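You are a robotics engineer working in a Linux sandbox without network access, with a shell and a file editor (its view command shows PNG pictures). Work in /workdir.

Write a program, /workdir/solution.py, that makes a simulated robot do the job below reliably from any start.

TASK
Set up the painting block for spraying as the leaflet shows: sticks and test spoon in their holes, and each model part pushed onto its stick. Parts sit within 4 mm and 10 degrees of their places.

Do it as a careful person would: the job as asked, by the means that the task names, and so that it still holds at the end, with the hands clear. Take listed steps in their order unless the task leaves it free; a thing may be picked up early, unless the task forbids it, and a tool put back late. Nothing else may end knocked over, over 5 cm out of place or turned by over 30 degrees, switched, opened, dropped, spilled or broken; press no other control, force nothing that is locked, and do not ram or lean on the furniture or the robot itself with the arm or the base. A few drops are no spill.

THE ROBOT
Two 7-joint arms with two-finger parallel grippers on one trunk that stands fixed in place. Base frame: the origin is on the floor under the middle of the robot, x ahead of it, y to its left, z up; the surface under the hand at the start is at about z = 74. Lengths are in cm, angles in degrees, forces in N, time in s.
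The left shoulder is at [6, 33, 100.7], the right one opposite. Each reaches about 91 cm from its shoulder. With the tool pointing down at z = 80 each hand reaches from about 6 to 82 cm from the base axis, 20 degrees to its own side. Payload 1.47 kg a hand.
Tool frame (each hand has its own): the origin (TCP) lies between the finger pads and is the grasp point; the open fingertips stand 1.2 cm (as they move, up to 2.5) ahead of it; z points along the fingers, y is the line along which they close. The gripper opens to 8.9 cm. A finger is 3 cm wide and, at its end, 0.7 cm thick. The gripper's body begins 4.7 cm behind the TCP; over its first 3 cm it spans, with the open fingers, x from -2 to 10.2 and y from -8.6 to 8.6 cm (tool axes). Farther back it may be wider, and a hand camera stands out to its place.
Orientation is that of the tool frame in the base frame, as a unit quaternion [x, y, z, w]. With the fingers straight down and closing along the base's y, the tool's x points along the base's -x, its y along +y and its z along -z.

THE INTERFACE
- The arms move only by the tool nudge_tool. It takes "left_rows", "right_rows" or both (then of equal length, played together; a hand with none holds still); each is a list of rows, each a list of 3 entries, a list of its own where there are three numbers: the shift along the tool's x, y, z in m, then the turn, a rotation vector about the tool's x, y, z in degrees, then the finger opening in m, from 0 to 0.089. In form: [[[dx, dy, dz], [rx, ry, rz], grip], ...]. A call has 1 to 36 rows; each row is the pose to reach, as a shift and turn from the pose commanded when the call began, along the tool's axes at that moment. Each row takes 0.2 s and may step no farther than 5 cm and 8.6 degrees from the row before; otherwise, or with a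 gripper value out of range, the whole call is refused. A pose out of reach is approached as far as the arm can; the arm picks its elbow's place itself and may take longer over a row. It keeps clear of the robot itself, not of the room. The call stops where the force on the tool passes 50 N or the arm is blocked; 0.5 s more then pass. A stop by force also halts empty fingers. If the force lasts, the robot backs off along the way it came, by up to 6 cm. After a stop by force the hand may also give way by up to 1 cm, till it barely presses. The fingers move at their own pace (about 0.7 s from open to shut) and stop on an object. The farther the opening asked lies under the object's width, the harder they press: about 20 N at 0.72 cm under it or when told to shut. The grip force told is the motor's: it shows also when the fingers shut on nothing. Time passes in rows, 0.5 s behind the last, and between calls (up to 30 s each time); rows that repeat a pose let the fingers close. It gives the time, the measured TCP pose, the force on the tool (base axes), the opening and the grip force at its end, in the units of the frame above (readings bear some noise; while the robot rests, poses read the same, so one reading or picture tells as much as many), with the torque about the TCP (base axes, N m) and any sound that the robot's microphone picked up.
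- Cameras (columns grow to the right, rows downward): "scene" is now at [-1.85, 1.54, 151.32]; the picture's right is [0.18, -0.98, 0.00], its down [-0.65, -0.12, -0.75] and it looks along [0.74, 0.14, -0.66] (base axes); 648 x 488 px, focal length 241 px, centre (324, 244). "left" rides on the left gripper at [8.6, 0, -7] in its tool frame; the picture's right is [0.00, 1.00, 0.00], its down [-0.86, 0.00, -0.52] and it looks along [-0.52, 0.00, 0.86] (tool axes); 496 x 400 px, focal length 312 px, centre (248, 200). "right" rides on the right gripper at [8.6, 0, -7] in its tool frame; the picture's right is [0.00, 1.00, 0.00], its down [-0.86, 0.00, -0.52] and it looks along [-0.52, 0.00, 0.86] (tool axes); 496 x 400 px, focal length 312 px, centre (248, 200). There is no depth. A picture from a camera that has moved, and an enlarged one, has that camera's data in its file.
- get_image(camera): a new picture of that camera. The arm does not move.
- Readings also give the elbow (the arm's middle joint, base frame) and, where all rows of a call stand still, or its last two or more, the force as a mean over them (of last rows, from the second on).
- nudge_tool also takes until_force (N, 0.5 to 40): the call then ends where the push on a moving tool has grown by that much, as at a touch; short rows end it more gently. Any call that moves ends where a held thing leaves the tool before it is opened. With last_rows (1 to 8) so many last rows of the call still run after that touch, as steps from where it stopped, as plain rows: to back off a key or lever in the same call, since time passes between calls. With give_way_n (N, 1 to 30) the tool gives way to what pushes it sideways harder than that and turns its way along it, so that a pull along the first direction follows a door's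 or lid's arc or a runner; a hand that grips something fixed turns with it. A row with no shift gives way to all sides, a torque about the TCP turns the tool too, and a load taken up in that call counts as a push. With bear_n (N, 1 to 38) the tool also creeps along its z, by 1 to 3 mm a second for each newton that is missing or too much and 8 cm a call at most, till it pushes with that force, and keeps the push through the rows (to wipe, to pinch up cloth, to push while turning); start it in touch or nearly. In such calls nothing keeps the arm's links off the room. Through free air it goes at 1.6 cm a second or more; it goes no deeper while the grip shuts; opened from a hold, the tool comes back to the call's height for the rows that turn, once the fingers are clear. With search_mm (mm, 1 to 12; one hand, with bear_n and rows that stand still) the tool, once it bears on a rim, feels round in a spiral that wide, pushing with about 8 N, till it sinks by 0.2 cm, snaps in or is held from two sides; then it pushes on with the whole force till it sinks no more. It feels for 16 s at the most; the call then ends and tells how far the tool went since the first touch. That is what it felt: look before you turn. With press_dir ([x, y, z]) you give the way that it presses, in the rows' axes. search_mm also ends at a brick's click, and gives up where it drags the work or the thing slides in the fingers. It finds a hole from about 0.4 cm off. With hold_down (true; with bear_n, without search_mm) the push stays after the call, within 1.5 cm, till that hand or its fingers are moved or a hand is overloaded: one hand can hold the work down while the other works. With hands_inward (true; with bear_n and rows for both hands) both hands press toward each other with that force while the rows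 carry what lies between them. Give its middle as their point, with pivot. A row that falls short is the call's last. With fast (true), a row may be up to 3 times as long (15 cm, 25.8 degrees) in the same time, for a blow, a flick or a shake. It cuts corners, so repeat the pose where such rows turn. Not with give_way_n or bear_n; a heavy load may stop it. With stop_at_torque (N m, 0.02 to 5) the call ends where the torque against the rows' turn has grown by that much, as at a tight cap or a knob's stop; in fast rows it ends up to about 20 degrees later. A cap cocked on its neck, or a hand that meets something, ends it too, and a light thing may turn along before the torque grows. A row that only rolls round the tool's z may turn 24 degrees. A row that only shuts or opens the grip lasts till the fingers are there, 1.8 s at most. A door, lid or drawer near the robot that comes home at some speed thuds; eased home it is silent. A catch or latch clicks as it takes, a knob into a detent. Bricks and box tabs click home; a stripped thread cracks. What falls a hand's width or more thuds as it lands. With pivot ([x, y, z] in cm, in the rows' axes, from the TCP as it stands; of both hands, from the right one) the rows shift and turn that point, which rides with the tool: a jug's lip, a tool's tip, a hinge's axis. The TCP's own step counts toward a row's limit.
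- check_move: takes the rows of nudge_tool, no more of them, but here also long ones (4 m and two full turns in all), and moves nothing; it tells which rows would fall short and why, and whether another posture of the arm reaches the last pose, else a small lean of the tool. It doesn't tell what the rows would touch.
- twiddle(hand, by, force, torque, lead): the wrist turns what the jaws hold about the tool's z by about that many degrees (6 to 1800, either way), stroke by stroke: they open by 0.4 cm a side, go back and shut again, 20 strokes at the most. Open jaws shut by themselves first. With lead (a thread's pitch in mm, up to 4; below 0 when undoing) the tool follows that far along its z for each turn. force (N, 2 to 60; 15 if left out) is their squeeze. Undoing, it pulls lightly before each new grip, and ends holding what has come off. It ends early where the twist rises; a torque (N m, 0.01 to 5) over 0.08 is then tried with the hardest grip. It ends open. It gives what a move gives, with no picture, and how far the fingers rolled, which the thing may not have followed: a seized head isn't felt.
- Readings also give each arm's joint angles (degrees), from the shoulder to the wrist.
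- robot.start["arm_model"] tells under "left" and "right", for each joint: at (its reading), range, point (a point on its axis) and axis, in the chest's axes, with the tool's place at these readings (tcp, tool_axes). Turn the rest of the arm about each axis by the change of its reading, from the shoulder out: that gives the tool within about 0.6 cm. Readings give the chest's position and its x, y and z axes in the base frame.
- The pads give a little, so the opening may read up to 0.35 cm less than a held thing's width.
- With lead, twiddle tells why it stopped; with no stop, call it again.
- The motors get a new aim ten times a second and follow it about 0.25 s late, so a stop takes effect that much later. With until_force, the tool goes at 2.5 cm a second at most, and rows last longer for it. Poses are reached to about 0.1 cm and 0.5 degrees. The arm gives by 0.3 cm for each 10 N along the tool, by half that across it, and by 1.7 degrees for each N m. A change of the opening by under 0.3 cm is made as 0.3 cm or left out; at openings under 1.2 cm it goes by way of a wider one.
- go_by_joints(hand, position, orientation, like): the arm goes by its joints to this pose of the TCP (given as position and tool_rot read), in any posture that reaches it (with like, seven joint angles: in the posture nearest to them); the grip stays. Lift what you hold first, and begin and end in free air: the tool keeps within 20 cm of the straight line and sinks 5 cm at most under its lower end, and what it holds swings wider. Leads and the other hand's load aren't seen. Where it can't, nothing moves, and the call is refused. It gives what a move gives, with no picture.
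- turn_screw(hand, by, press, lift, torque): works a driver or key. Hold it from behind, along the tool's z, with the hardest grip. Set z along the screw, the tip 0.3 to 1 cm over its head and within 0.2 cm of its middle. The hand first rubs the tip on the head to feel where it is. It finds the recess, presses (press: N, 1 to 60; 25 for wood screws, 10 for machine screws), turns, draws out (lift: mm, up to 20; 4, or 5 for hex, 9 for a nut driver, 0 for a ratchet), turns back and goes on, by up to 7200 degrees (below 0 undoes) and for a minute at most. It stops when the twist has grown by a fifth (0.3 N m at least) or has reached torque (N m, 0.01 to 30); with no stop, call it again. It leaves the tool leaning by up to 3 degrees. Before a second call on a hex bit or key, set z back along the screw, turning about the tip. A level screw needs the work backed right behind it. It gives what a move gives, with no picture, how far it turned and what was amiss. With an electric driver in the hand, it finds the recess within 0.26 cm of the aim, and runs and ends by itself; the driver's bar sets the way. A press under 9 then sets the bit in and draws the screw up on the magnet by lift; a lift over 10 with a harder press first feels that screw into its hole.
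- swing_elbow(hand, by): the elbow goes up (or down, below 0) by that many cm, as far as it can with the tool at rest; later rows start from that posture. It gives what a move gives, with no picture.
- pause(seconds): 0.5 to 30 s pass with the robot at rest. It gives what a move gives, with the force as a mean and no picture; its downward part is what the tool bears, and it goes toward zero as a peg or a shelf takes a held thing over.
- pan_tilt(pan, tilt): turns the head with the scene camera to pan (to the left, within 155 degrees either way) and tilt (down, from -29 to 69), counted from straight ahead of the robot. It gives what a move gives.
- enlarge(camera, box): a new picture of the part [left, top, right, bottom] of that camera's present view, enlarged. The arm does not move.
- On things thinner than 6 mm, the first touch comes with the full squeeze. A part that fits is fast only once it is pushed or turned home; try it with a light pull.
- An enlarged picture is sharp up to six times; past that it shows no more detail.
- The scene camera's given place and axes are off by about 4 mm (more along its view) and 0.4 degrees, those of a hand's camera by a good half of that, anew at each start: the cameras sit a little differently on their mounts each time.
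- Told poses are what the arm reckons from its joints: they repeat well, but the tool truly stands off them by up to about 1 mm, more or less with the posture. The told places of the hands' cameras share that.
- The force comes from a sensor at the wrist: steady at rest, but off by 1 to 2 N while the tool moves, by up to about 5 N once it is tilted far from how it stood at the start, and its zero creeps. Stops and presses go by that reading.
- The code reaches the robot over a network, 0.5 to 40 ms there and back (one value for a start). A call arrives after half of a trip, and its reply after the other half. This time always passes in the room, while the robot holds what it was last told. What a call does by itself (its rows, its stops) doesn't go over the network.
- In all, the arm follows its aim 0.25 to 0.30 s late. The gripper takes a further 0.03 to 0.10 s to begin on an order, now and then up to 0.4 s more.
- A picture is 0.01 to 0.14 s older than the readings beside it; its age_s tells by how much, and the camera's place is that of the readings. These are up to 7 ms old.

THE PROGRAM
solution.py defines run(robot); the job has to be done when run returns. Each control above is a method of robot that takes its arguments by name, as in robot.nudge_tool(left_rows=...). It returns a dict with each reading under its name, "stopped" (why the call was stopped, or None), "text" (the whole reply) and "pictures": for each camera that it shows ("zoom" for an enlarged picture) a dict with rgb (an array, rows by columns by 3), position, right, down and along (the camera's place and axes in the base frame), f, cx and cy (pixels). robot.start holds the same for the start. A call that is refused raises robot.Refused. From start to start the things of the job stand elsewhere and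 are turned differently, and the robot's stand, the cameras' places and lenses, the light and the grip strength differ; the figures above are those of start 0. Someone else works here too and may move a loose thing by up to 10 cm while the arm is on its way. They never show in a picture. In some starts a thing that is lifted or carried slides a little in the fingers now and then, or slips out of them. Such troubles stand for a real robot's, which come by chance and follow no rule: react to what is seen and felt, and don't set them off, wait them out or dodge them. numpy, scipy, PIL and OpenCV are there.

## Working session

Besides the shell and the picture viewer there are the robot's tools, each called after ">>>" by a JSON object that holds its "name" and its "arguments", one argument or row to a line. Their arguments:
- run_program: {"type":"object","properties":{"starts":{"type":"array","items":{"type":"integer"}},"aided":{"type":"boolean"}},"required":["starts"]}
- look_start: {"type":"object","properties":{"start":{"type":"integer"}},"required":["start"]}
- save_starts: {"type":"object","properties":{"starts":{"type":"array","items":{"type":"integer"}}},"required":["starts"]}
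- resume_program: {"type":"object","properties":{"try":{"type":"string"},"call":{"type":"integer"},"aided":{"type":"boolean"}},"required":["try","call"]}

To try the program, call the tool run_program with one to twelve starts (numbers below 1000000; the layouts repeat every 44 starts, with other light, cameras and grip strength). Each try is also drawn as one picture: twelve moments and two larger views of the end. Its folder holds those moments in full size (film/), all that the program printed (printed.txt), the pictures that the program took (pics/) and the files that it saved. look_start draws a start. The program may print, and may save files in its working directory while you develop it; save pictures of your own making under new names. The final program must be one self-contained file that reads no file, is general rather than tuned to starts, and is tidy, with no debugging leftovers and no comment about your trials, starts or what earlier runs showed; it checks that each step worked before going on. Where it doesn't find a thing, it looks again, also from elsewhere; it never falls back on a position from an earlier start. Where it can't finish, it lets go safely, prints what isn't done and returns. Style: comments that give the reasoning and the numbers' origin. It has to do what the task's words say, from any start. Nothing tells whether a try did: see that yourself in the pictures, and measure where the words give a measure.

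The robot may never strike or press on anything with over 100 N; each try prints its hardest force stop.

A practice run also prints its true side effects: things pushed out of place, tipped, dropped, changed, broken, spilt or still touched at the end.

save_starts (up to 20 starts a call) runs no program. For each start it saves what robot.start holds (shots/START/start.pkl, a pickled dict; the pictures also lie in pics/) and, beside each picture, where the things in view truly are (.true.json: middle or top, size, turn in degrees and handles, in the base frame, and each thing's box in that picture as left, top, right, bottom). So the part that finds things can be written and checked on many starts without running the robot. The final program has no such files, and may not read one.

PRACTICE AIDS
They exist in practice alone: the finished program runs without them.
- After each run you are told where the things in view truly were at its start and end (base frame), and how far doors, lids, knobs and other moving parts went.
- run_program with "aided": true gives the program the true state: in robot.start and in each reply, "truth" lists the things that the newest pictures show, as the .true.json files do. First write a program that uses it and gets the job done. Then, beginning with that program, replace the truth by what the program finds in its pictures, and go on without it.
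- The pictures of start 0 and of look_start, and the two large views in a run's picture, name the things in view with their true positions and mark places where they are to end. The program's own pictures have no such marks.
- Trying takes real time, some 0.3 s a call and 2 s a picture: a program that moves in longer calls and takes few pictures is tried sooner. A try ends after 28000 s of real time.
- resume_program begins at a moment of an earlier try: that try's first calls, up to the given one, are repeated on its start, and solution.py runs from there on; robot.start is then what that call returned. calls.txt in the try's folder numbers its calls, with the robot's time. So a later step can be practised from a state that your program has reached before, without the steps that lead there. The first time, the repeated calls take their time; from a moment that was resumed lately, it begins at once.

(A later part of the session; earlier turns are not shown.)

```bash
cd /workdir/dev; cat src/70_bench.py
```

```text
# ----------------------------------------------------------------- the bench

SEEN = .45  # a true match scores 0.6 to 0.85, bare table or another thing mostly under 0.4
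HANDY = np.array([50, 0, TABLE])  # both arms reach here with ease
VIEWING = (29, 38)  # distances at which a hand camera takes in the block, and a sixth of the bench


class Thing:
    def __init__(self, kind, pose):
        self.kind, self.pose = kind, pose

    def middle(self):
        return apply(self.pose, self.kind.height / 2 * Z)

    def bulk(self):
        return apply(self.pose, self.kind.solids[0].middle)


class Fixture:
    """The block or the stand: something flat with holes."""

    def __init__(self, name, solids, top, depth):
        self.name, self.solids, self.top, self.depth = name, solids, top, depth
        self.pose, self.slots = np.eye(4), []

    def heights(self, points):
        """Its height over the table under each of the points."""
        own = apply(inverse(self.pose), points)
        return self.top * np.all(np.abs(own[..., :2]) < self.solids[1].points[:, :2].max(0), axis=-1)

    def move(self, pose):
        for slot in self.slots:
            if slot.thing:
                slot.thing.pose = pose @ inverse(self.pose) @ slot.thing.pose
        self.pose = pose


class Slot:
    """A place for a thing: in a hole of a fixture, or on the stick of the slot `under`."""

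    def __init__(self, fixture, kind, hole, ring=None, under=None):
        self.fixture, self.kind, self.hole, self.under = fixture, kind, hole, under
        self.marks = hole_marks(hole, fixture.top, ring)
        self.depth = kind.socket or fixture.depth
        self.thing = None
        fixture.slots.append(self)

    def __str__(self):
        number = [slot for slot in self.fixture.slots if slot.kind is self.kind].index(self) + 1
        return f'{self.kind.name} {number}'

    def stick(self):
        return self.under and self.under.thing

    def pivot(self):
        """The middle of the hole, about which a stick leans in its play."""
        return shift(apply(self.fixture.pose, [*self.hole, self.fixture.top - self.fixture.depth / 2]))

    def ideal(self):
        """The pose that the leaflet shows. Tanks lie across the block, tails away from the yellow
        row; the spoon has its back to that row."""
        height = self.fixture.top - self.fixture.depth + (self.under.kind.height - self.depth if self.under else 0)
        return self.fixture.pose @ upright(*self.hole, height, 90 if self.kind is TANK else 0)

    def goal(self):
        """The ideal pose, moved to where the top of the stick leans."""
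        if not self.stick():
            return self.ideal()
        top = self.under.kind.height * Z
        return shift(apply(self.stick().pose, top) - apply(self.under.ideal(), top)) @ self.ideal()

    def miss(self):
        """How far its thing is off, as a share of the 4 mm and 10 degrees that the task allows."""
        if not self.thing or self.thing.kind is not self.kind:
            return np.inf
        off = inverse(self.ideal()) @ self.thing.pose
        angle = length(rotvec(off)) if self.kind.keyed else lean_of(off)
        return max(length(self.thing.middle() - Thing(self.kind, self.ideal()).middle()) / .4, angle / 10)


def make_block():
    """The block with its slots in the order of the leaflet's steps 2 to 6."""
    block = Fixture('block', BLOCK, BLOCK_TOP, BLOCK_HOLE_DEPTH)

    def add_row(kind, holes, ring, parts):
        for stick, part in zip([Slot(block, kind, hole, ring) for hole in holes], parts * 2):
            Slot(block, part, stick.hole, under=stick)

    add_row(TALL, RED_HOLES, 'red', (TANK, COWLING))
    Slot(block, SPOON, WHITE_HOLE, 'white')
    add_row(SHORT, YELLOW_HOLES, 'yellow', (WHEEL, SPINNER))
    return block


def make_stand():
    stand = Fixture('stand', STAND, STAND_TOP, STAND_HOLE_DEPTH)
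    for kind, hole in STAND_HOLES:
        slot = Slot(stand, kind, hole)
        slot.thing = Thing(kind, slot.ideal())
    return stand


class Bench:
    """What is where, and the looks that keep that up to date."""

    def __init__(self, robot):
        self.robot = robot
        self.arms = [Arm(robot, 'right'), Arm(robot, 'left')]
        self.fixtures = self.block, self.stand = make_block(), make_stand()
        self.slots = self.stand.slots + self.block.slots
        self.things = [slot.thing for slot in self.stand.slots]
        self.head_mount = np.eye(4)
        self.mat = self.leaflet = self.first_view = None
        self.vain_searches = Counter()

    def slot_of(self, thing):
        return next((slot for slot in self.slots if slot.thing is thing), None)

    def open_slots(self, kind):
        """The empty slots that a kind of thing would go into, whether it belongs there or not."""
        return [slot for slot in self.slots if not slot.thing and (slot.stick() if kind in PARTS else not slot.under)]

    def slot_at(self, kind, pose):
        return next((slot for slot in self.open_slots(kind)
                     if stands(pose) and length(origin(slot.ideal()) - origin(pose)) < slot.depth), None)

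    def loose(self):
        return [thing for thing in self.things if not self.slot_of(thing)]

    def unplaced(self, kind):
        placed = [slot.thing for slot in self.block.slots if slot.kind is kind]
        return [thing for thing in self.things if thing.kind is kind and thing not in placed and stands(thing.pose)]

    def missing(self, kind):
        return sum(slot.kind is kind for slot in self.block.slots) - sum(thing.kind is kind for thing in self.things)

    def take_out(self, thing):
        if self.slot_of(thing):
            self.slot_of(thing).thing = None

    def forget(self, thing):
        self.take_out(thing)
        self.things.remove(thing)

    def bodies(self, *without):
        without += tuple(arm.load for arm in self.arms)
        return ([(fixture.solids[:2], fixture.pose) for fixture in self.fixtures if fixture not in without]
                + [(thing.kind.solids, thing.pose) for thing in self.things if thing not in without])

    def screens(self, *without):
        return self.bodies(*without) + [(LEAFLET, self.leaflet)] + neighbouring_work(self.mat)[:1]

    def obstacles(self, *without):
        return columns(self.bodies(*without) + [leaflet_steps(self.leaflet)] + neighbouring_work(self.mat))

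    def obstacles_to_come(self):
        return columns([(slot.kind.solids, slot.ideal()) for slot in self.block.slots if not slot.thing])

    def heights(self, points):
        return sum(fixture.heights(points) for fixture in self.fixtures)

    def surface(self):
        """A grid over all that a thing may lie on, from the bench's edge to the neighbouring work."""
        points = grid(self.mat[0] + np.array([-21, 34]), self.mat[1] + np.array([-37, 40]))
        return points + self.heights(points)[..., None] * Z

    def free_spots(self, thing):
        """Places on the mat with room round them; first those that both arms reach with ease."""
        cells = np.mgrid[-13:11, -26:25].reshape(2, -1).T
        points = self.mat + np.pad(cells, ((0, 0), (0, 1)))
        gap, room = surroundings(points, self.obstacles(thing) + self.obstacles_to_come(), TABLE)
        worth = np.where(gap > thing.kind.size / 2 + 1, room - length(points - HANDY) / 10, -np.inf)
        spots = []
        while np.isfinite(worth.max()) and len(spots) < 4:
            spots.append(points[worth.argmax()])
            worth[length(points - spots[-1]) < 7] = -np.inf
        return spots

    def ways_out(self, thing):
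        """Shifts by which a thing could slide to more room without meeting another or falling off
        what it lies on, and how much each is worth."""
        ways = turn(Z, np.arange(0, 360, 15))[:, None, :3, 0] * np.arange(13)[:, None]
        points = np.linspace(apply(thing.pose, thing.kind.points[::4]), thing.middle(), 5).reshape(-1, 3)
        gap, room = surroundings(points + ways[:, :, None], self.obstacles(thing), thing.kind.lowest(thing.pose))
        gap, room, ends = gap.min(2), (room + np.minimum(gap, 3)).mean(2), thing.bulk() + 1.3 * ways
        room -= np.maximum(length(ends - HANDY) - 30, 0) / 4  # far out, the arm leaves the hand few ways to turn
        free = (gap > min(gap[0, 0], .3) - .1) & (ends[..., 0] > self.mat[0] - 17)
        free &= self.heights(ends) == self.heights(thing.bulk())
        if thing.kind in (TALL, SHORT):  # the fingertips can roll a stick, but slide along it
            free &= np.abs(ways @ thing.pose[:3, 2]) <= length(ways) / 2
        worth = (room - room[0, 0] - length(ways) / 8) * np.cumprod(free, 1)
        best = np.flatnonzero(worth.max(1) > .5)
        return ways[best, worth[best].argmax(1)], worth[best].max(1)

    def take_turn(self, arm):
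        """One arm works at a time."""
        for other in self.arms:
            if other is not arm:
                other.park(self.obstacles())

    # Looking round

    def head_view(self, whole=None, point=None, span=None):
        return take_picture(self.robot, 'scene', self.head_mount, whole, point, span)

    def mat_view(self):
        self.take_turn(None)
        return self.head_view(self.head_view(), self.mat + 2 * X + 2 * Z, 62)

    def observer(self, point):
        """The arm that can look at a point from more sides."""
        return max(self.arms, key=lambda arm: len(arm.viewpoints(point, VIEWING, self.obstacles())[0]))

    def tour(self, arm, point, stops=3, distances=VIEWING):
        """Takes the open hand to viewpoints that differ in place and turn, and yields at each."""
        self.take_turn(arm)
        poses, cost = arm.viewpoints(point, distances, self.obstacles())
        eyes = origin(poses @ HAND_CAMERA)
        cost += 12 * covered(point, eyes, self.screens(*self.fixtures))
        arm.opening = WIDE
        for _ in range(min(stops, len(poses))):
            best = cost.argmin()
            arm.travel(poses[best], self.obstacles())
            yield
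            cost += 6 * ramp(length(rotvec(inverse(poses[best]) @ poses)), 120, 0)
            cost += 6 * ramp(length(eyes - eyes[best]), 20, 0)

    def find_fixtures(self):
        """Finds mat, leaflet, block and stand with the head camera; returns the view of the mat."""
        for pan, tilt in ((10, 50), (25, 42), (-5, 56)):
            self.robot.pan_tilt(pan=pan, tilt=tilt)
            whole = self.head_view()
            mat = find_mat(whole)
            if mat is None:
                continue
            close = self.head_view(whole, mat + 2 * X + 2 * Z, 62)
            (block_score, block), (stand_score, stand) = find_block(close, mat), find_stand(close, mat)
            if min(block_score, stand_score) > SEEN:
                self.mat, self.leaflet = mat, find_leaflet(whole, mat)
                self.block.move(block)
                self.stand.move(stand)
                return close
        raise Trouble('the block and the stand of sticks are not to be seen')

    def calibrate(self, arm):
        """Looks at the block with the hand turned three ways, to learn how its camera really sits."""
        shots = [(arm.look([]), arm.pose) for _ in self.tour(arm, origin(self.block.pose) + BLOCK_TOP * Z)]
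        if not shots:
            raise Trouble(f'the {arm.side} hand cannot get a look at the block')
        correction, block = find_mount(shots, self.block.pose)
        views = [view.moved(view.pose @ correction @ inverse(view.pose)) for view, _ in shots]
        if min(score(view, BLOCK, block) for view in views) < SEEN:
            raise Trouble(f'the {arm.side} hand\'s pictures of the block do not agree')
        arm.mount = arm.mount @ correction
        self.block.move(block)

    def prepare(self):
        """Learns the cameras' errors and where everything stands."""
        for arm in self.arms:
            arm.park()
        close = self.find_fixtures()
        as_seen = self.block.pose
        for arm in self.arms:
            self.calibrate(arm)
        # The hands have found the block to a mm, and that shows how far off the head camera is.
        first = np.append(close.axes @ (origin(as_seen) - origin(self.block.pose)), np.zeros(3))
        scenes = [(close, BLOCK, lambda state: as_told(close, state) @ self.block.pose)]
        self.head_mount = self.head_mount @ inverse(motion(adjust(scenes, first, (.4, .4, .8, .4, .4, .4), .5)))
        self.take_turn(None)
        self.first_view = view = self.find_fixtures().behind(self.screens())
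        spots = [spot for spot in odd_spots(view, self.surface()) if spot[2] < TABLE + 1]
        found = [(value, Thing(kind, pose)) for kind in PARTS
                 for value, pose in find_loose(view, spots, kind, kind.stances[:1])]
        for value, thing in sorted(found, key=lambda item: -item[0]):
            if value > .6 and self.missing(thing.kind) and self.is_new(thing):
                self.things.append(thing)

    def is_new(self, thing):
        """Whether it is clear of all known things; only a part may have a stick's shaft inside it."""
        return all(solid.gap(apply(inverse(other.pose), thing.bulk())) > .3
                   for other in self.things for solid in other.kind.solids[:1 if thing.kind in PARTS else 2])

    def survey(self):
        """Checks with the head camera that the fixtures and the loose things are where they were."""
        view = self.mat_view()
        for fixture in self.fixtures:
            value, pose = refind(view.behind(self.screens(fixture)), fixture.solids, fixture.pose, 1)
            if value < SEEN:
                value, pose = refind(view, fixture.solids, fixture.pose, 11, 45)
            if value > SEEN:
                fixture.move(pose)
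        for thing in self.loose():
            if not self.measure([view], thing):
                self.forget(thing)

    def overviews(self):
        """Yields views with an earlier one to compare them to, if any: the head's view of the bench,
        first for what has changed, then a hand's view of each sixth of it."""
        view = self.mat_view()
        yield view, self.first_view
        yield view, None
        for x, y in ((12, 0), (12, 23), (-10, 23), (-10, 0), (-10, -22), (14, -22)):
            point = self.mat + [x, y, 0]
            arm = self.observer(point)
            for _ in self.tour(arm, point, 1, VIEWING[1:]):
                yield arm.look([]), None

    def guesses(self, view, spots, kind):
        """Where a view suggests a kind of thing, the likeliest first. Only parts can stand outside a slot."""
        found = find_loose(view, spots, kind, kind.flat_stances[kind not in PARTS:])
        found += find_loose(view, [origin(slot.ideal()) for slot in self.open_slots(kind)], kind, kind.stances[:1])
        # Any straight edge passes for a shaft, so the bulk has to show by itself.
        return [Thing(kind, pose) for value, pose in sorted(found, key=lambda item: -item[0])
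                if value > SEEN and score(view, kind.solids[:1], pose) > .15]

    def seek(self):
        """Looks everywhere for whatever is missing."""
        def wanted():
            return [kind for kind in KINDS if self.missing(kind) and self.vain_searches[kind] < 2]

        views, tried = self.overviews(), []
        while wanted():
            view, earlier = next(views, (None, None))
            if view is None:
                self.vain_searches.update(wanted())
                break
            view = view.behind(self.screens())
            spots = odd_spots(view, self.surface(), earlier)
            for kind in wanted():
                patience = self.missing(kind) + 1
                for guess in self.guesses(view, spots, kind):
                    fresh = all(length(guess.bulk() - other.bulk()) > 3 for other in tried if other.kind is kind)
                    if patience and self.missing(kind) and fresh and self.is_new(guess):
                        tried.append(guess)
                        patience -= 1
                        self.examine(guess)

    # Looking closely

    def examine(self, guess):
        """Finds out from three sides whether a thing is about where it is guessed to be, and how it lies."""
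        kind, point = guess.kind, guess.bulk()
        arm = self.observer(point)
        # Known things are hidden with a margin, or the fit might settle on one of them.
        hiding = self.screens(*self.things) + [(thing.kind.shrouds, thing.pose) for thing in self.things]
        views = [arm.look(hiding, point, kind.size + 9) for _ in self.tour(arm, point)]
        if len(views) < 3:
            return
        thing = Thing(kind, find_fallen(views, kind, point))
        seen = np.median([score(view, kind.solids, thing.pose) for view in views]) > SEEN
        if seen and kind.lowest(thing.pose) > TABLE - .5 and self.is_new(thing):
            self.things.append(thing)
            slot = self.slot_at(kind, thing.pose)
            if slot:
                slot.thing = thing
            for level in () if slot else TABLE + np.array([0, STAND_TOP, BLOCK_TOP]):
                if abs(kind.lowest(thing.pose) - level) < .5:
                    thing.pose = kind.settled(thing.pose, level)

    def check_fixture(self, arm, fixture):
        """Measures a fixture in the arm's present posture, so that the arm's own error drops out."""
        plain = arm.look([])
        view = plain.behind(self.screens(fixture))
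        level = shift((TABLE - fixture.pose[2, 3]) * Z) @ fixture.pose
        value, pose = refind(view, fixture.solids, level, .8)
        if value > SEEN:
            fixture.move(pose)
        elif in_sight(outline(view, fixture.solids, level)) > .9:
            raise Trouble(f'the {fixture.name} is no longer where it was')
        return plain

    def check_hole(self, arm, slot):
        fixture = slot.fixture
        view = arm.look(self.screens(fixture), apply(fixture.pose, slot.marks[0].middle), 6)
        pose = fit([view], slot.marks, fixture.pose, (.08, .08, 0, 0, 0, 0), reach=.2)
        if score(view, slot.marks, pose) > SEEN:
            fixture.move(pose)

    def measure(self, views, thing, reach=.6):
        """Refines a thing's pose; returns False if the pictures show that it isn't there."""
        kind, slot = thing.kind, self.slot_of(thing)
        views = [view.behind(self.screens(thing)) for view in views]
        yaws = (-12, -6, 0, 6, 12) if kind.keyed else (0,)
        rise = .05 if len(views) == 1 else .4  # one picture can't tell a rise from a lean
        if slot is None:
            _, pose = refind(views[0], kind.solids, thing.pose, reach, 0 if kind.on_end(thing.pose) else 6)
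        elif slot.under is None:
            leans = [(0, 0, 0, a, b, yaw) for a in np.arange(-3, 3.1, .75) for b in np.arange(-3, 3.1, .75)
                     for yaw in yaws if np.hypot(a, b) < 7 / slot.depth]
            prior = upright(*origin(slot.ideal()), yaw_of(thing.pose))
            pose = best_fit(views, kind.solids, prior, (.06, .06, rise, 1.5, 1.5, 8), slot.pivot(), leans)
        else:
            prior = upright(*origin(slot.ideal()), yaw_of(thing.pose))
            moves = [(x, y, 0, 0, 0, yaw) for x in (-.25, 0, .25) for y in (-.25, 0, .25) for yaw in yaws]
            pose = best_fit(views, kind.solids, prior, (.3, .3, rise, 3, 3, 15), shift(origin(prior) + Z), moves)
        sight = sum(in_sight(outline(view, kind.solids, pose)) for view in views)
        seen = sum(score(view, kind.solids, pose) for view in views) > .33 * max(sight, 1)
        if seen:
            thing.pose = pose
        return seen or sight < .8

    def locate(self, arm, thing, reach=.6):
        """Measures a thing with the hand camera from where the hand is."""
        if not self.measure([arm.look([], thing.middle(), thing.kind.size + 2 * reach + 1)], thing, reach):
            self.forget(thing)
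            raise Trouble(f'the {thing.kind.name} is not where it should be')

    def check_grip(self, arm, *earlier):
        """Measures how the held thing sits in the fingers, which leave it free to slide and turn only
        in the plane of their pads. An earlier picture, with another background, keeps the edges of
        the background from passing for the thing's own. Returns the new picture."""
        kind, pose = arm.load.kind, arm.pose @ arm.grip
        view = arm.look(self.screens(), apply(pose, kind.height / 2 * Z), kind.size + 2)
        del view.hiding[1]  # the load itself
        views = [view] + [old.moved(view.pose @ inverse(old.pose)) for old in earlier]
        # In the shade of the fingers white and grey say nothing.
        solids = [Solid(solid.points, None if solid.tone in ('white', 'grey') else solid.tone) for solid in kind.solids]
        frame = upright(*apply(pose, arm.hold.point), yaw_of(arm.pose @ turn(Z, 90)) - 90)
        # The camera can't tell how low a stick hangs; that is left to the touch.
        drops, pace = ((-1, -.5, 0, .4), 4) if kind in PARTS else ((0,), 1.5)
        near = [(x, 0, 0, 0, a, 0) for x in (-.3, 0, .3) for a in (-3, -1.5, 0, 1.5, 3)]
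        far = [(x, 0, z, 0, a, 0) for x in (-.7, -.35, 0, .35, .7) for z in drops for a in np.arange(-12, 13, pace)]
        kept = best_fit(views, solids, pose, (.15, .06, .05, .6, 2, 2), frame, near)
        slid = best_fit(views, solids, pose, (.3, .06, .05 + np.std(drops) / 2, .6, 6, 2), frame, far)
        if evidence(views, solids, slid) > evidence(views, solids, kept) + .05:
            kept = slid
        arm.grip = inverse(arm.pose) @ kept
        return view

    def go_over(self, arm, pose, solids, target, hiding):
        """Goes over the work near a pose, to where the hand camera sees most of a target."""
        across = pose[:3, 1] * [1, 1, 0]
        steps = np.array([a * across + b * np.cross(across, Z) for a in (0, -5, 5, -8, 8) for b in (0, -4, 4)])
        poses = shift(steps) @ arm.overhead(pose)
        seen = np.array([outline(arm.camera(pose, hiding), solids, target).seen for pose in poses])
        cost = arm.effort(poses, arm.width, self.obstacles()) / 30 + length(steps) / 60 - seen
        arm.travel(poses[cost.argmin()], self.obstacles())

    def inspect(self):
        """Measures from three sides how everything sits on the block."""
        point = origin(self.block.pose) + 8 * Z
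        arm = self.observer(point)
        views = [self.check_fixture(arm, self.block).moved(inverse(self.block.pose)) for _ in self.tour(arm, point)]
        views = [view.moved(self.block.pose) for view in views]
        topped = [slot.under for slot in self.block.slots if slot.thing]
        for slot in self.block.slots:
            if slot.thing and slot not in topped and not self.measure(views, slot.thing):
                self.forget(slot.thing)
```

View /tmp/m.png

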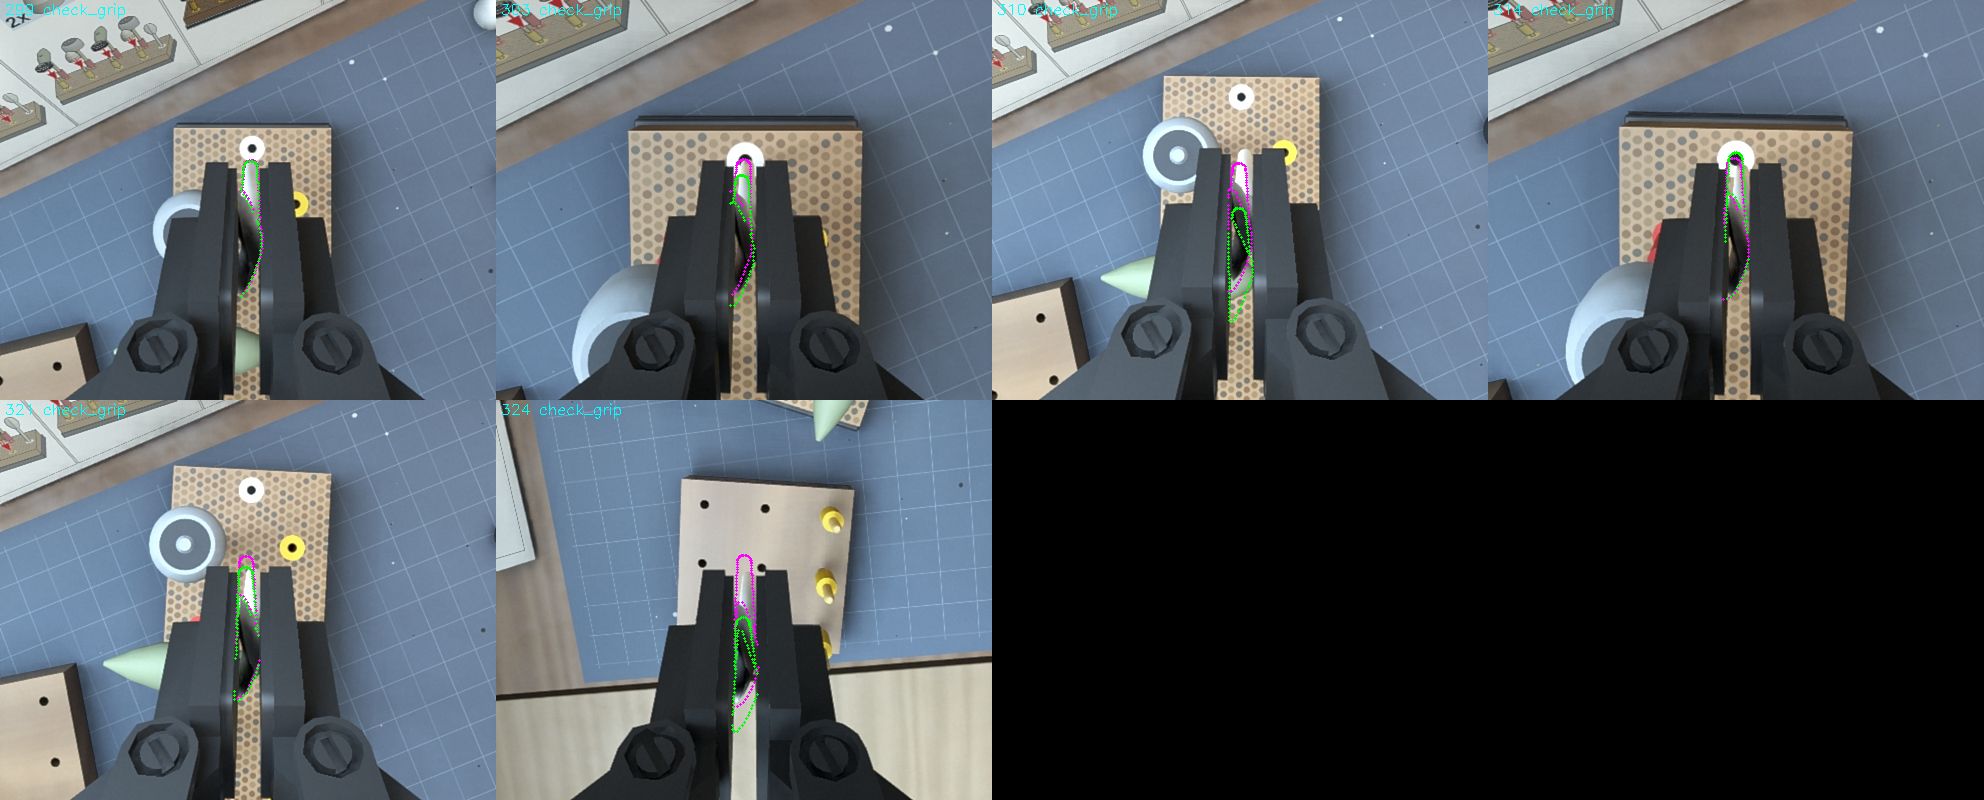

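```bash
cd /workdir/dev; grep -n -i "spoon" src/10_shapes.py; sed -n '/^class Kind/,/^KINDS/p' src/10_shapes.py; grep -n "Hold" -A12 src/10_shapes.py | head -40
```

```text
129:def spoon_solids():
153:    tail and the width of the spoon's bowl lie along x. Its first solid is its bulk.
191:SPOON = Kind('test spoon', spoon_solids(),
213:KINDS = (TALL, SHORT, SPOON) + PARTS
226:# The stand holds the sticks and the spoon in 3 x 3 holes.
230:               + [(SPOON, (0, 0))])
class Kind:
    """A kind of thing. Its frame has the origin at the middle of its lower end and z up; a tank's
    tail and the width of the spoon's bowl lie along x. Its first solid is its bulk.

    `falls` are the turns (axis, degrees) in which it may come to rest; `socket` is how deep
    a stick goes into it, None for what goes into a hole itself."""

    def __init__(self, name, solids, holds, falls, socket=None, keyed=False):
        self.name, self.holds, self.socket, self.keyed = name, holds, socket, keyed
        self.solids = solids + (hole_marks((0, 0), solids[0].points[:, 2].min() - .02) if socket else [])
        self.shrouds = [Solid(solid.points + .5 * np.sign(solid.points - solid.middle)) for solid in solids[:2]]
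        self.points = np.vstack([solid.points for solid in solids])
        self.height = self.points[:, 2].max()
        self.size = 2 * length(self.points - self.height / 2 * Z).max()
        self.stances = [self.settled(turn(*fall) @ shift(-solids[0].middle * Z), 0) for fall in falls]
        self.flat_stances = [stance for stance, (_, angle) in zip(self.stances, falls) if angle % 90 == 0]

    def lowest(self, pose):
        """The height of the lowest point. A tank has a flat to stand on, which its solid leaves out."""
        return pose[2, 3] if stands(pose) else apply(pose, self.points)[:, 2].min()

    def on_end(self, pose):
        """Whether it is round and has its axis upright, so that its turn doesn't matter."""
        return not self.keyed and abs(pose[2, 2]) > .94

    def settled(self, pose, level):
        return shift((level - self.lowest(pose)) * Z) @ pose


SHAFT = .6
BY_COLLAR, BY_FOOT = Hold(5.3 * Z, 1.3, 3.0, 5), Hold(1.6 * Z, SHAFT, 1.6)  # the foot is for a stick that lies
ENDS_AND_SIDE = ((Y, 0), (Y, 90), (Y, 180))
SLANTS = (0, *range(20, 161, 10))  # a long thing may drop into a hole, lean on something or lie flat

TALL = Kind('tall stick', stick_solids(12.5, 'red'),
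            [Hold(8.9 * Z, SHAFT, 8.4), Hold(9.5 * Z, SHAFT, 6.3, 3), BY_COLLAR, BY_FOOT],
            [(Y, a) for a in SLANTS])
SHORT = Kind('short stick', stick_solids(8.5, 'yellow'),
             [Hold(7.1 * Z, SHAFT, 6.25), Hold(7.3 * Z, SHAFT, 6.6, .7), Hold(7.45 * Z, SHAFT, 6.95, 1.4),
              BY_COLLAR, BY_FOOT], [(Y, a) for a in SLANTS])
SPOON = Kind('test spoon', spoon_solids(),
             [Hold(9.6 * Z, .63, 8.3), Hold(10 * Z, .63, 9.1, 1.6), Hold(10.4 * Z, .63, 9.95, 3.3),
              Hold(9.6 * Z, 2.35, 8.3, 4, 90), Hold(9.6 * Z, 2.35, 7, 6, 90), BY_FOOT._replace(spin=90)]
             + [Hold(5.8 * Z, SHAFT, 3.3, 9, spin, 1.8 * np.sin(np.radians(spin))) for spin in range(0, 180, 30)],
             [(side * X, a) for a in SLANTS for side in (1, -1)][1:], keyed=True)
TANK = Kind('drop tank', [
    lathe([(-3.85, .21), (-3.45, .7), (-2.5, 1.08), (-1.43, 1.17), (1.06, 1.17), (2.53, .73), (3.88, .12)],
          'olive', shift(1.06 * Z) @ turn(Y, 90)),
    rod(.28, 2.1, 2.35, None, (-1.27, 0))],
    [Hold(1.06 * Z + x * X, 2.32, .2, 3 * abs(x)) for x in (0, -1.1, 1.1)] + [Hold(1.06 * Z, 7.73, .15, 7, 90)],
    [(X, roll) for roll in range(0, 360, 30)], 1.57, keyed=True)
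COWLING = Kind('cowling', [
    lathe([(0, 1.9), (1.52, 1.9), (2.3, 1.48)], 'grey'),
    rod(1.25, 2.3, 2.31, 'dark'),
    lathe([(2.3, .44), (2.5, .3)], 'white')], [Hold(.9 * Z, 3.8, .2)], ENDS_AND_SIDE, 1.53)
WHEEL = Kind('wheel', [
    lathe([(0, 1.3), (.28, 1.7), (1.17, 1.7), (1.47, 1.3)], 'dark'),
    lathe([(1.47, .9), (1.57, .8)], 'white')], [Hold(.72 * Z, 3.4, .2)], ENDS_AND_SIDE, 1.18)
SPINNER = Kind('spinner', [
    lathe([(0, 1.3), (1.12, 1.3), (2.0, 1.0), (2.66, .5), (2.8, .08)], 'white')],
    [Hold(.7 * Z, 2.6, .2)], ((Y, 0), (Y, 90), (Y, 108)), 1.53)
PARTS = (TANK, COWLING, WHEEL, SPINNER)
KINDS = (TALL, SHORT, SPOON) + PARTS
142:class Hold(namedtuple('Hold', 'point width floor cost spin bulge', defaults=(0, 0, 0))):
143-    """A way to hold a thing: the point between the pads, the width there, the lowest height that the
144-    pads may cover, how much less it is liked, the turn from closing along the thing's y, and how
145-    much wider the thing is higher up, where the fingers have to pass."""
146-
147-    def opening(self, slack):
148-        return min(self.width + self.bulge + slack, WIDE)
149-
150-
151-class Kind:
152-    """A kind of thing. Its frame has the origin at the middle of its lower end and z up; a tank's
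153-    tail and the width of the spoon's bowl lie along x. Its first solid is its bulk.
154-
--
181:BY_COLLAR, BY_FOOT = Hold(5.3 * Z, 1.3, 3.0, 5), Hold(1.6 * Z, SHAFT, 1.6)  # the foot is for a stick that lies
182-ENDS_AND_SIDE = ((Y, 0), (Y, 90), (Y, 180))
183-SLANTS = (0, *range(20, 161, 10))  # a long thing may drop into a hole, lean on something or lie flat
184-
185-TALL = Kind('tall stick', stick_solids(12.5, 'red'),
186:            [Hold(8.9 * Z, SHAFT, 8.4), Hold(9.5 * Z, SHAFT, 6.3, 3), BY_COLLAR, BY_FOOT],
187-            [(Y, a) for a in SLANTS])
188-SHORT = Kind('short stick', stick_solids(8.5, 'yellow'),
189:             [Hold(7.1 * Z, SHAFT, 6.25), Hold(7.3 * Z, SHAFT, 6.6, .7), Hold(7.45 * Z, SHAFT, 6.95, 1.4),
190-              BY_COLLAR, BY_FOOT], [(Y, a) for a in SLANTS])
191-SPOON = Kind('test spoon', spoon_solids(),
192:             [Hold(9.6 * Z, .63, 8.3), Hold(10 * Z, .63, 9.1, 1.6), Hold(10.4 * Z, .63, 9.95, 3.3),
193:              Hold(9.6 * Z, 2.35, 8.3, 4, 90), Hold(9.6 * Z, 2.35, 7, 6, 90), BY_FOOT._replace(spin=90)]
194:             + [Hold(5.8 * Z, SHAFT, 3.3, 9, spin, 1.8 * np.sin(np.radians(spin))) for spin in range(0, 180, 30)],
195-             [(side * X, a) for a in SLANTS for side in (1, -1)][1:], keyed=True)
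196-TANK = Kind('drop tank', [
197-    lathe([(-3.85, .21), (-3.45, .7), (-2.5, 1.08), (-1.43, 1.17), (1.06, 1.17), (2.53, .73), (3.88, .12)],
198-          'olive', shift(1.06 * Z) @ turn(Y, 90)),
199-    rod(.28, 2.1, 2.35, None, (-1.27, 0))],
200:    [Hold(1.06 * Z + x * X, 2.32, .2, 3 * abs(x)) for x in (0, -1.1, 1.1)] + [Hold(1.06 * Z, 7.73, .15, 7, 90)],
201-    [(X, roll) for roll in range(0, 360, 30)], 1.57, keyed=True)
202-COWLING = Kind('cowling', [
203-    lathe([(0, 1.9), (1.52, 1.9), (2.3, 1.48)], 'grey'),
204-    rod(1.25, 2.3, 2.31, 'dark'),
205:    lathe([(2.3, .44), (2.5, .3)], 'white')], [Hold(.9 * Z, 3.8, .2)], ENDS_AND_SIDE, 1.53)
206-WHEEL = Kind('wheel', [
```

```bash
cd /workdir/dev; for r in /workdir/runs/01[7-9]_* /workdir/runs/02*; do echo "$(basename $r): $(grep -A14 'PICK test spoon' $r/printed.txt | grep 'PICK test\|grip \|touch' | sed 's/  */ /g; s/\[[0-9]* [0-9]*s\] //; s/PICK test spoon.*cost/C/; s/->.*//; s/ w 0.[0-9]* d/ d/; s/F \[.*//; s/touch //' | head -4 | tr '\n' '|' | cut -c1-230)"; done
```

```text
017_start1: C 1.6 tilt 5 w 0.6 |grip 0.61 d [ 0.14 -0.06 0. ] [ 0.22 0.2 -0.19] |grip 0.56 d [ 0.25 -0.03 0.01] [-0.03 1.75 1.32] |True left [0.05 0.09 2.86] |
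017_start10: C 0.6 tilt -5 w 0.6 |grip 0.70 d [0.11 0.03 0.02] [-0.15 2.93 0.8 ] |grip 0.66 d [0.05 0. 0.01] [ 0.09 -0.23 0.19] |True left [-0.01 0.07 0.96] |
017_start11: C 18.0 tilt -26 w 0.6 |grip 0.54 d [0.01 0.04 0.01] [0.02 0.25 0.17] |grip 0.61 d [ 0.09 -0.01 0.05] [ 0.31 1.07 -0.14] |True left [ 0.06 -0.04 0.75] |
017_start15: C 5.9 tilt 16 w 0.6 |grip 0.65 d [ 0.07 0.03 -0.01] [-0.21 0.5 -1.49] |grip 0.57 d [ 0.07 -0.07 -0.01] [ 0.7 -0.21 1.41] |True left [0.1 0.01 0.89] |
017_start19: C 1.6 tilt -5 w 0.6 |grip 0.57 d [-0.03 0.02 -0.01] [ 0.12 0.36 -0.08] |grip 0.60 d [-0.01 0. -0. ] [-0.2 0.01 0.39] |True left [0.02 0.03 0.7 ] |
017_start6: C 4.0 tilt -26 w 0.6 |grip 0.63 d [-0.16 -0.1 -0.14] [ 0.53 1.02 -0.64] |grip 0.67 d [0.11 0. 0.06] [ 0.09 1.11 -0.13] |True left [ 0.01 -0.03 3.65] |
017_start7: C 2.3 tilt 5 w 0.6 |grip 0.60 d [-0.02 0.03 0. ] [ 0.02 -0.06 -1.6 ] |grip 0.48 d [ 0.04 -0.03 -0. ] [ 0.48 -0.08 1.68] |True left [0. 0.01 0.81] |
017_start8: C 0.6 tilt 0 w 0.6 |grip 0.71 d [0.21 0. 0.04] [ 0.09 -0.64 0.47] |grip 0.66 d [-0.05 0.09 -0.01] [-0.52 0.78 0.36] |True left [-0.02 -0.01 0.79] |
018_start1: C 1.9 tilt -0 w 0.6 |grip 0.49 d [-0.05 -0.03 -0.01] [0.62 1.01 0.37] |grip 0.51 d [-0.23 -0.02 -0.03] [ 0.06 -0.1 0.84] |True left [-0.02 0.02 0.82] |
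018_start10: C 7.7 tilt -5 w 0.6 |grip 0.71 d [-0.09 -0.05 -0.02] [ 0.26 0.9 -1.44] |grip 0.65 d [ 0.2 -0.03 0.04] [-0.42 -1.56 1.15] |True left [ 0.06 -0.01 0.8 ] |
018_start19: C 1.3 tilt 0 w 0.6 |grip 0.46 d [0.08 0.06 0.01] [-0.37 -0.68 0.07] |grip 0.55 d [-0.15 0.07 -0.02] [0.28 0.78 0.95] |True left [ 0.09 -0.04 0.79] |
018_start8: C 1.7 tilt 0 w 0.6 |grip 0.71 d [ 0.15 -0.05 0.02] [-0.12 -0.3 1.63] |grip 0.61 d [-0.03 0.03 0.01] [-0.29 0.04 -1.13] |True left [ 0.05 -0.02 0.75] |
019_start0: C 0.1 tilt -0 w 0.6 |grip 0.56 d [-0.03 -0.03 0. ] [ 0.35 -0.36 -0.26] |grip 0.67 d [-0.01 0.03 0. ] [ 0.02 -0.04 -0.07] |True left [ 0.02 -0.01 0.83] |
019_start13: C 1.3 tilt -5 w 0.6 |
019_start3: C 0.1 tilt 0 w 0.6 |grip 0.41 d [ 0.04 -0.02 0. ] [ 0.11 -0.22 -3.22] |grip 0.45 d [ 0.22 -0.01 0.04] [-0.03 -1.21 -1.97] |True left [ 0.03 -0.02 0.81] |
019_start5: C 10.1 tilt -10 w 2.4 |
020_start0: 
020_start13: 
020_start3: 
020_start5: 
021_start0: C 12.2 tilt -20 w 2.4 |grip 0.51 w 2.39 d [-0.03 -0.06 0.04] [-0.45 0.96 -0.4 ] |False left [-0.02 0.03 0.01] |C 41.9 tilt 6 w 0.6 |
021_start13: 
021_start3: C 14.1 tilt 32 w 2.4 |grip 0.78 w 2.38 d [-0.02 -0.02 0. ] [ 0.06 -0.12 -0.1 ] |False left [ 0. -0.03 0.1 ] |True left [0.07 0.01 0.3 ] |
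021_start5: 
022_start11: 
022_start14: C 1.8 tilt 0 w 0.6 |grip 0.63 d [-0.02 0.02 -0. ] [ 0.02 0.68 -0.04] |grip 0.58 d [0.01 0.01 0.01] [-0.01 -0.56 -0.05] |True left [0.05 0.04 0.79] |
022_start15: C 9.9 tilt 16 w 0.6 |grip 0.71 d [-0.1 0.03 0. ] [0.1 0.8 0.28] |grip 0.64 d [-0. 0.02 0. ] [0.02 0.19 0.08] |True left [0.01 0.01 0.84] |
022_start16: C 1.4 tilt -0 w 0.6 |grip 0.78 d [ 0.09 -0.03 0.01] [ 0.16 -0.24 0.46] |grip 0.71 d [-0.01 -0.04 0. ] [-0.02 -0.12 -0. ] |True left [ 0.02 -0. 0.81] |
022_start18: C 1.4 tilt -5 w 0.6 |grip 0.60 d [ 0.1 -0.09 0.03] [-0. -0.65 -0.21] |grip 0.66 d [-0.02 -0.04 0. ] [-0.26 0.3 0.22] |True left [ 0.05 -0.03 1.13] |
022_start2: C 1.3 tilt 5 w 0.6 |grip 0.73 d [ 0.02 -0.02 0.01] [0.22 0.47 1.01] |grip 0.63 d [-0.02 -0.02 0.01] [ 0.15 -0.11 0.64] |True left [0.09 0.01 0.88] |
022_start4: C 1.9 tilt 0 w 0.6 |grip 0.68 d [-0.12 0.01 -0.02] [-0.04 0.09 0.59] |grip 0.65 d [-0.05 0.01 -0.01] [-0.21 0.06 0.48] |True left [0.04 0.01 0.84] |
022_start9: C 1.3 tilt 0 w 0.6 |grip 0.74 d [ 0.14 -0.02 0.02] [ 0.12 -0.34 1.18] |grip 0.65 d [-0.18 0. -0.02] [-0.19 0.75 -0.38] |True left [ 0.03 -0.08 0.75] |
023_start11: C 13.6 tilt -26 w 0.6 |grip 0.67 d [-0.14 0.04 -0.1 ] [-0.53 0.74 -0.03] |grip 0.62 d [0.22 0.04 0.12] [ 0.34 -1.45 0.16] |False left [ 0.05 -0.03 -0.04] |
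023_start15: C 9.1 tilt 16 w 0.6 |grip 0.72 d [-0.02 -0.03 -0. ] [0.46 0.52 1.21] |grip 0.67 d [ 0. 0.04 -0. ] [-0.07 -0.06 0.34] |True left [0.06 0.09 0.81] |
023_start3: C 1.2 tilt -5 w 0.6 |grip 0.60 d [ 0.18 -0.04 0.04] [-0.26 0.56 0.76] |grip 0.61 d [-0.13 0.01 -0.02] [-0.32 -0.87 0.82] |False left [-0.04 -0.01 -0.01] |
023_start8: C 0.6 tilt -0 w 0.6 |grip 0.74 d [ 0.21 -0.06 0.04] [ 0.18 -0.55 0.46] |grip 0.74 d [0.04 0.01 0.01] [-0.08 -0.65 -0.07] |True left [0.03 0.03 0.75] |
024_start1: C 1.4 tilt 0 w 0.6 |grip 0.65 d [ 0.05 -0.02 0. ] [ 0.18 1.23 -0.37] |grip 0.64 d [ 0.03 0.02 -0. ] [-0.2 -2.12 0.1 ] |True left [ 0.06 -0.05 0.79] |
024_start11: C 43.7 tilt -26 w 0.6 |grip 0.67 d [-0.04 -0.03 -0.03] [ 0.01 0.11 -0.17] |grip 0.44 d [-0.19 0.06 -0.1 ] [ 0.3 -2.72 1.35] |True left [0.01 0.02 1.93] |
024_start6: C 3.8 tilt -26 w 0.6 |grip 0.72 d [ 0.04 -0.09 0.02] [-0.21 -0.28 0.46] |grip 0.67 d [-0. -0.02 -0. ] [ 0.09 -0.14 -0.04] |True left [ 0.11 -0.01 0.83] |
024_start7: C 2.5 tilt 0 w 0.6 |grip 0.57 d [ 0.62 -0.05 0.02] [ 0.07 -3.8 -1.52] |grip 0.62 d [ 0.21 -0.01 0.04] [-0. 2. -0.03] |True left [0.03 0.02 3.51] |
```

```bash
cd /workdir/dev; sed -n '/^def outline/,$p' src/20_vision.py; sed -n '/^def spoon_solids/,/^class Hold/p' src/10_shapes.py
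```

```text
def outline(view, solids, pose):
    """Points along the visible outline of each solid, and the share of it that is in view."""
    points, normals, piece = [], [], []
    for index, solid in enumerate(solids):
        if solid.tone == 'mask':
            continue
        corners = apply(pose, solid.points)
        pixels = view.project(corners)
        ring = cv2.convexHull(pixels.astype(np.float32), returnPoints=False)[:, 0]
        ring = np.append(ring, ring[0])
        sides = np.diff(pixels[ring], axis=0)
        run = np.append(0, np.cumsum(length(sides)))
        count = int(np.clip(4 * np.sqrt(run[-1]), 8, 120))  # small pieces get more than their share
        at = (np.arange(count) + .5) * run[-1] / count
        side = np.clip(np.searchsorted(run, at) - 1, 0, len(sides) - 1)
        size = length(sides[side])[:, None] + 1e-9
        part = (at - run[side])[:, None] / size
        points.append(corners[ring[side]] * (1 - part) + corners[ring[side + 1]] * part)
        normals.append(sides[side][:, ::-1] * [1, -1] / size)
        piece.append(np.full(count, index))
    points, normals, piece = map(np.concatenate, (points, normals, piece))
    pixels = view.project(points)
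    outer = ~covered(view.eye, points, [(solids, pose)])
    keep = outer & view.shows(pixels) & ~covered(view.eye, points, view.hiding)
    return Outline(points[keep], pixels[keep], normals[keep], piece[keep],
                   keep.sum() / max(outer.sum(), 1))


def support(view, solids, edge, moves=np.zeros((1, 2))):
    """For each move of an outline in the picture and each of its points: how clearly an edge
    runs there in the right direction with the right colour inside, from 0 to 1."""
    if not len(edge.points):
        return np.zeros((len(moves), 1))
    at = edge.pixels + moves[:, None]
    across, along = 1.6 * edge.normals, 1.6 * edge.normals[:, ::-1] * [1, -1]
    inner, outer = view.sample(at - across), view.sample(at + across)
    mean = (inner + outer) / 2
    clear = contrast(inner - outer, mean) - contrast(view.sample(at - along) - view.sample(at + along), mean)
    clear = np.maximum(clear, 0)
    result = clear / (clear + .08)  # .08 is a few times the grain
    rg, gb, light = ratios(inner)
    step = light - ratios(outer)[2]
    for index in np.unique(edge.piece):
        own = edge.piece == index
        result[:, own] *= TONES[solids[index].tone](rg[:, own], gb[:, own], step[:, own])
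    return result


def in_sight(edge):
    """Whether enough of an outline is in view to judge by, from 0 to 1."""
    return max(ramp(edge.seen, .1, .4), ramp(len(edge.points), 60, 120))


def score(view, solids, pose):
    """How well a picture bears out a thing at a pose; a thing mostly out of view counts less."""
    view = view.shrunk(20 / view.scale(origin(pose)))
    edge = outline(view, solids, pose)
    return support(view, solids, edge).mean() * in_sight(edge)


def search(view, solids, poses, reach, normal=Z, detail=12):
    """Slides each pose up to `reach` along a plane, in a picture of `detail` pixels per cm;
    returns the best score and its pose."""
    view = view.shrunk(detail / view.scale(apply(poses[0], solids[0].middle)))
    best = (0.0, poses[0])
    for pose in poses:
        edge = outline(view, solids, pose)
        if len(edge.points) > 10:
            middle = apply(pose, solids[0].middle)
            steps = int(np.ceil(reach * view.scale(middle) / 2))
            moves = 2.0 * np.mgrid[-steps:steps + 1, -steps:steps + 1].reshape(2, -1).T
            scores = support(view, solids, edge, moves).mean(1) * in_sight(edge)
            if scores.max() > best[0]:
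                moved = view.on_plane(view.project(middle) + moves[scores.argmax()], middle, normal)
                best = (scores.max(), shift(moved - middle) @ pose)
    return best


def edge_offsets(view, solids, edge, reach):
    """How far along its normal the likeliest edge lies from each outline point, and its weight."""
    steps = np.arange(-np.ceil(reach) - 2.5, np.ceil(reach) + 2.6, .5)
    colours = view.sample(edge.pixels[:, None] + steps[:, None] * edge.normals[:, None])
    inner, outer, steps = colours[:, :-8], colours[:, 8:], steps[4:-4]
    strength = contrast(colours[:, 3:-5] - colours[:, 5:-3], colours.mean(1, keepdims=True))
    before, after = np.roll(strength, 1, 1), np.roll(strength, -1, 1)
    weight = (strength >= before) * (strength > after) * strength ** 2 / (strength ** 2 + .05 ** 2)
    weight[:, [0, -1]] = 0
    rg, gb, light = ratios(inner)
    step = light - ratios(outer)[2]
    for index in np.unique(edge.piece):
        own = edge.piece == index
        weight[own] *= .15 + .85 * TONES[solids[index].tone](rg[own], gb[own], step[own])
    pick = np.arange(len(weight)), (weight * np.exp(-(steps / reach) ** 2)).argmax(1)
    bend = np.maximum(2 * strength - before - after, 1e-6)[pick]
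    return steps[pick[1]] + np.clip(.25 * (after - before)[pick] / bend, -.25, .25), weight[pick]


def adjust(scenes, state, spread, reach):
    """Draws outlines onto the edges within `reach` of them by changing a vector of unknowns.

    A scene is (view, solids, function from the unknowns to the solids' pose); `spread` tells
    how far from zero each unknown is expected to be."""
    spread = np.maximum(spread, 1e-4)
    for narrowing in (1, 1, .6, .4, .25, .2):
        matrix, pull = np.diag(spread ** -2.0), -state / spread ** 2
        for view, solids, posed in scenes:
            pose = posed(state)
            edge = outline(view, solids, pose)
            if len(edge.points) < 10:
                continue
            scale = view.scale(edge.points.mean(0))
            window = max(reach * narrowing * scale, 1.5)
            offsets, weight = edge_offsets(view, solids, edge, window)
            # An edge is good to half a pixel and a model to 0.2 mm, but neighbouring points
            # share their errors, so about five of them count as one.
            weight /= 5 * (.5 ** 2 + (.02 * scale) ** 2) * (1 + (2.5 * offsets / window) ** 2)
            own = apply(inverse(pose), edge.points)
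            slopes = np.array([((view.project(apply(posed(state + step), own)) - edge.pixels)
                                * edge.normals).sum(1) / .01 for step in .01 * np.eye(len(state))])
            matrix += (slopes * weight) @ slopes.T
            pull += (slopes * weight) @ offsets
        state = state + np.linalg.solve(matrix, pull)
    return state


def fit(views, solids, pose, spread, frame=None, prior=None, reach=.3):
    """Refines a pose. `spread` is how far it may be from `prior`, along and about `frame`'s axes."""
    prior = pose if prior is None else prior
    frame = shift(origin(prior)) if frame is None else frame
    rest = inverse(frame) @ prior
    change = inverse(frame) @ pose @ inverse(rest)

    def posed(state):
        return frame @ motion(state) @ rest

    scenes = [(view, solids, posed) for view in views]
    return posed(adjust(scenes, np.append(origin(change), rotvec(change)), spread, reach))


def evidence(views, solids, pose):
    """A finer measure than score, to choose between fits: the share of the outline that has a clear
    edge within about 0.3 mm, over the quarter that chance gives. What is hidden earns nothing."""
    total = 0
    for view in views:
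        edge = outline(view, solids, pose)
        if len(edge.points) >= 10:
            window = max(.05 * view.scale(edge.points.mean(0)), 1.5)
            offsets, weight = edge_offsets(view, solids, edge, window)
            total += (np.mean(weight * np.exp(-2 * (offsets / window) ** 2)) - .25) * edge.seen
    return total / len(views)


def likeliest(views, solids, poses, count):
    return sorted(poses, key=lambda pose: -sum(score(view, solids, pose) for view in views))[:count]


def best_fit(views, solids, prior, spread, frame, starts):
    """Like fit, but from the likeliest few of several starts (motions in `frame`), since a fit
    may catch on the wrong side of a thin stick or on the dots of the cardboard."""
    poses = [frame @ motion(np.array(start, float)) @ inverse(frame) @ prior for start in starts]
    small = [view.shrunk(20 / view.scale(origin(prior))) for view in views]
    poses = [fit(views, solids, pose, spread, frame, prior, .15)
             for pose in [prior] + likeliest(small, solids, poses, 4)]
    return max(poses, key=lambda pose: evidence(views, solids, pose))
def spoon_solids():
    sections = ((7.7, .33, .04, -.22), (8.3, .8, .18, -.27), (9.4, 1.2, .28, -.35),
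                (10.65, 1.03, .26, -.31), (11.42, .48, .09, -.2))  # height, half width, rim, keel
    bowl = [(side * x, y, h) for h, w, rim, keel in sections
            for x, y in ((w, rim), (w, rim - .1), (0, keel)) for side in (1, -1)]
    return [Solid(bowl, 'grey'), rod(.3, .4, 8.0, 'grey'), lathe([(0, .13), (.36, .3), (.5, .3)], 'grey')]


def hole_marks(at, top, ring=None):
    """The mouth of a hole, and the coloured ring round it."""
    return [rod(.31, top + .01, top + .02, 'dark', at)] + ([rod(.86, top, top + .01, ring, at)] if ring else [])


class Hold(namedtuple('Hold', 'point width floor cost spin bulge', defaults=(0, 0, 0))):
```

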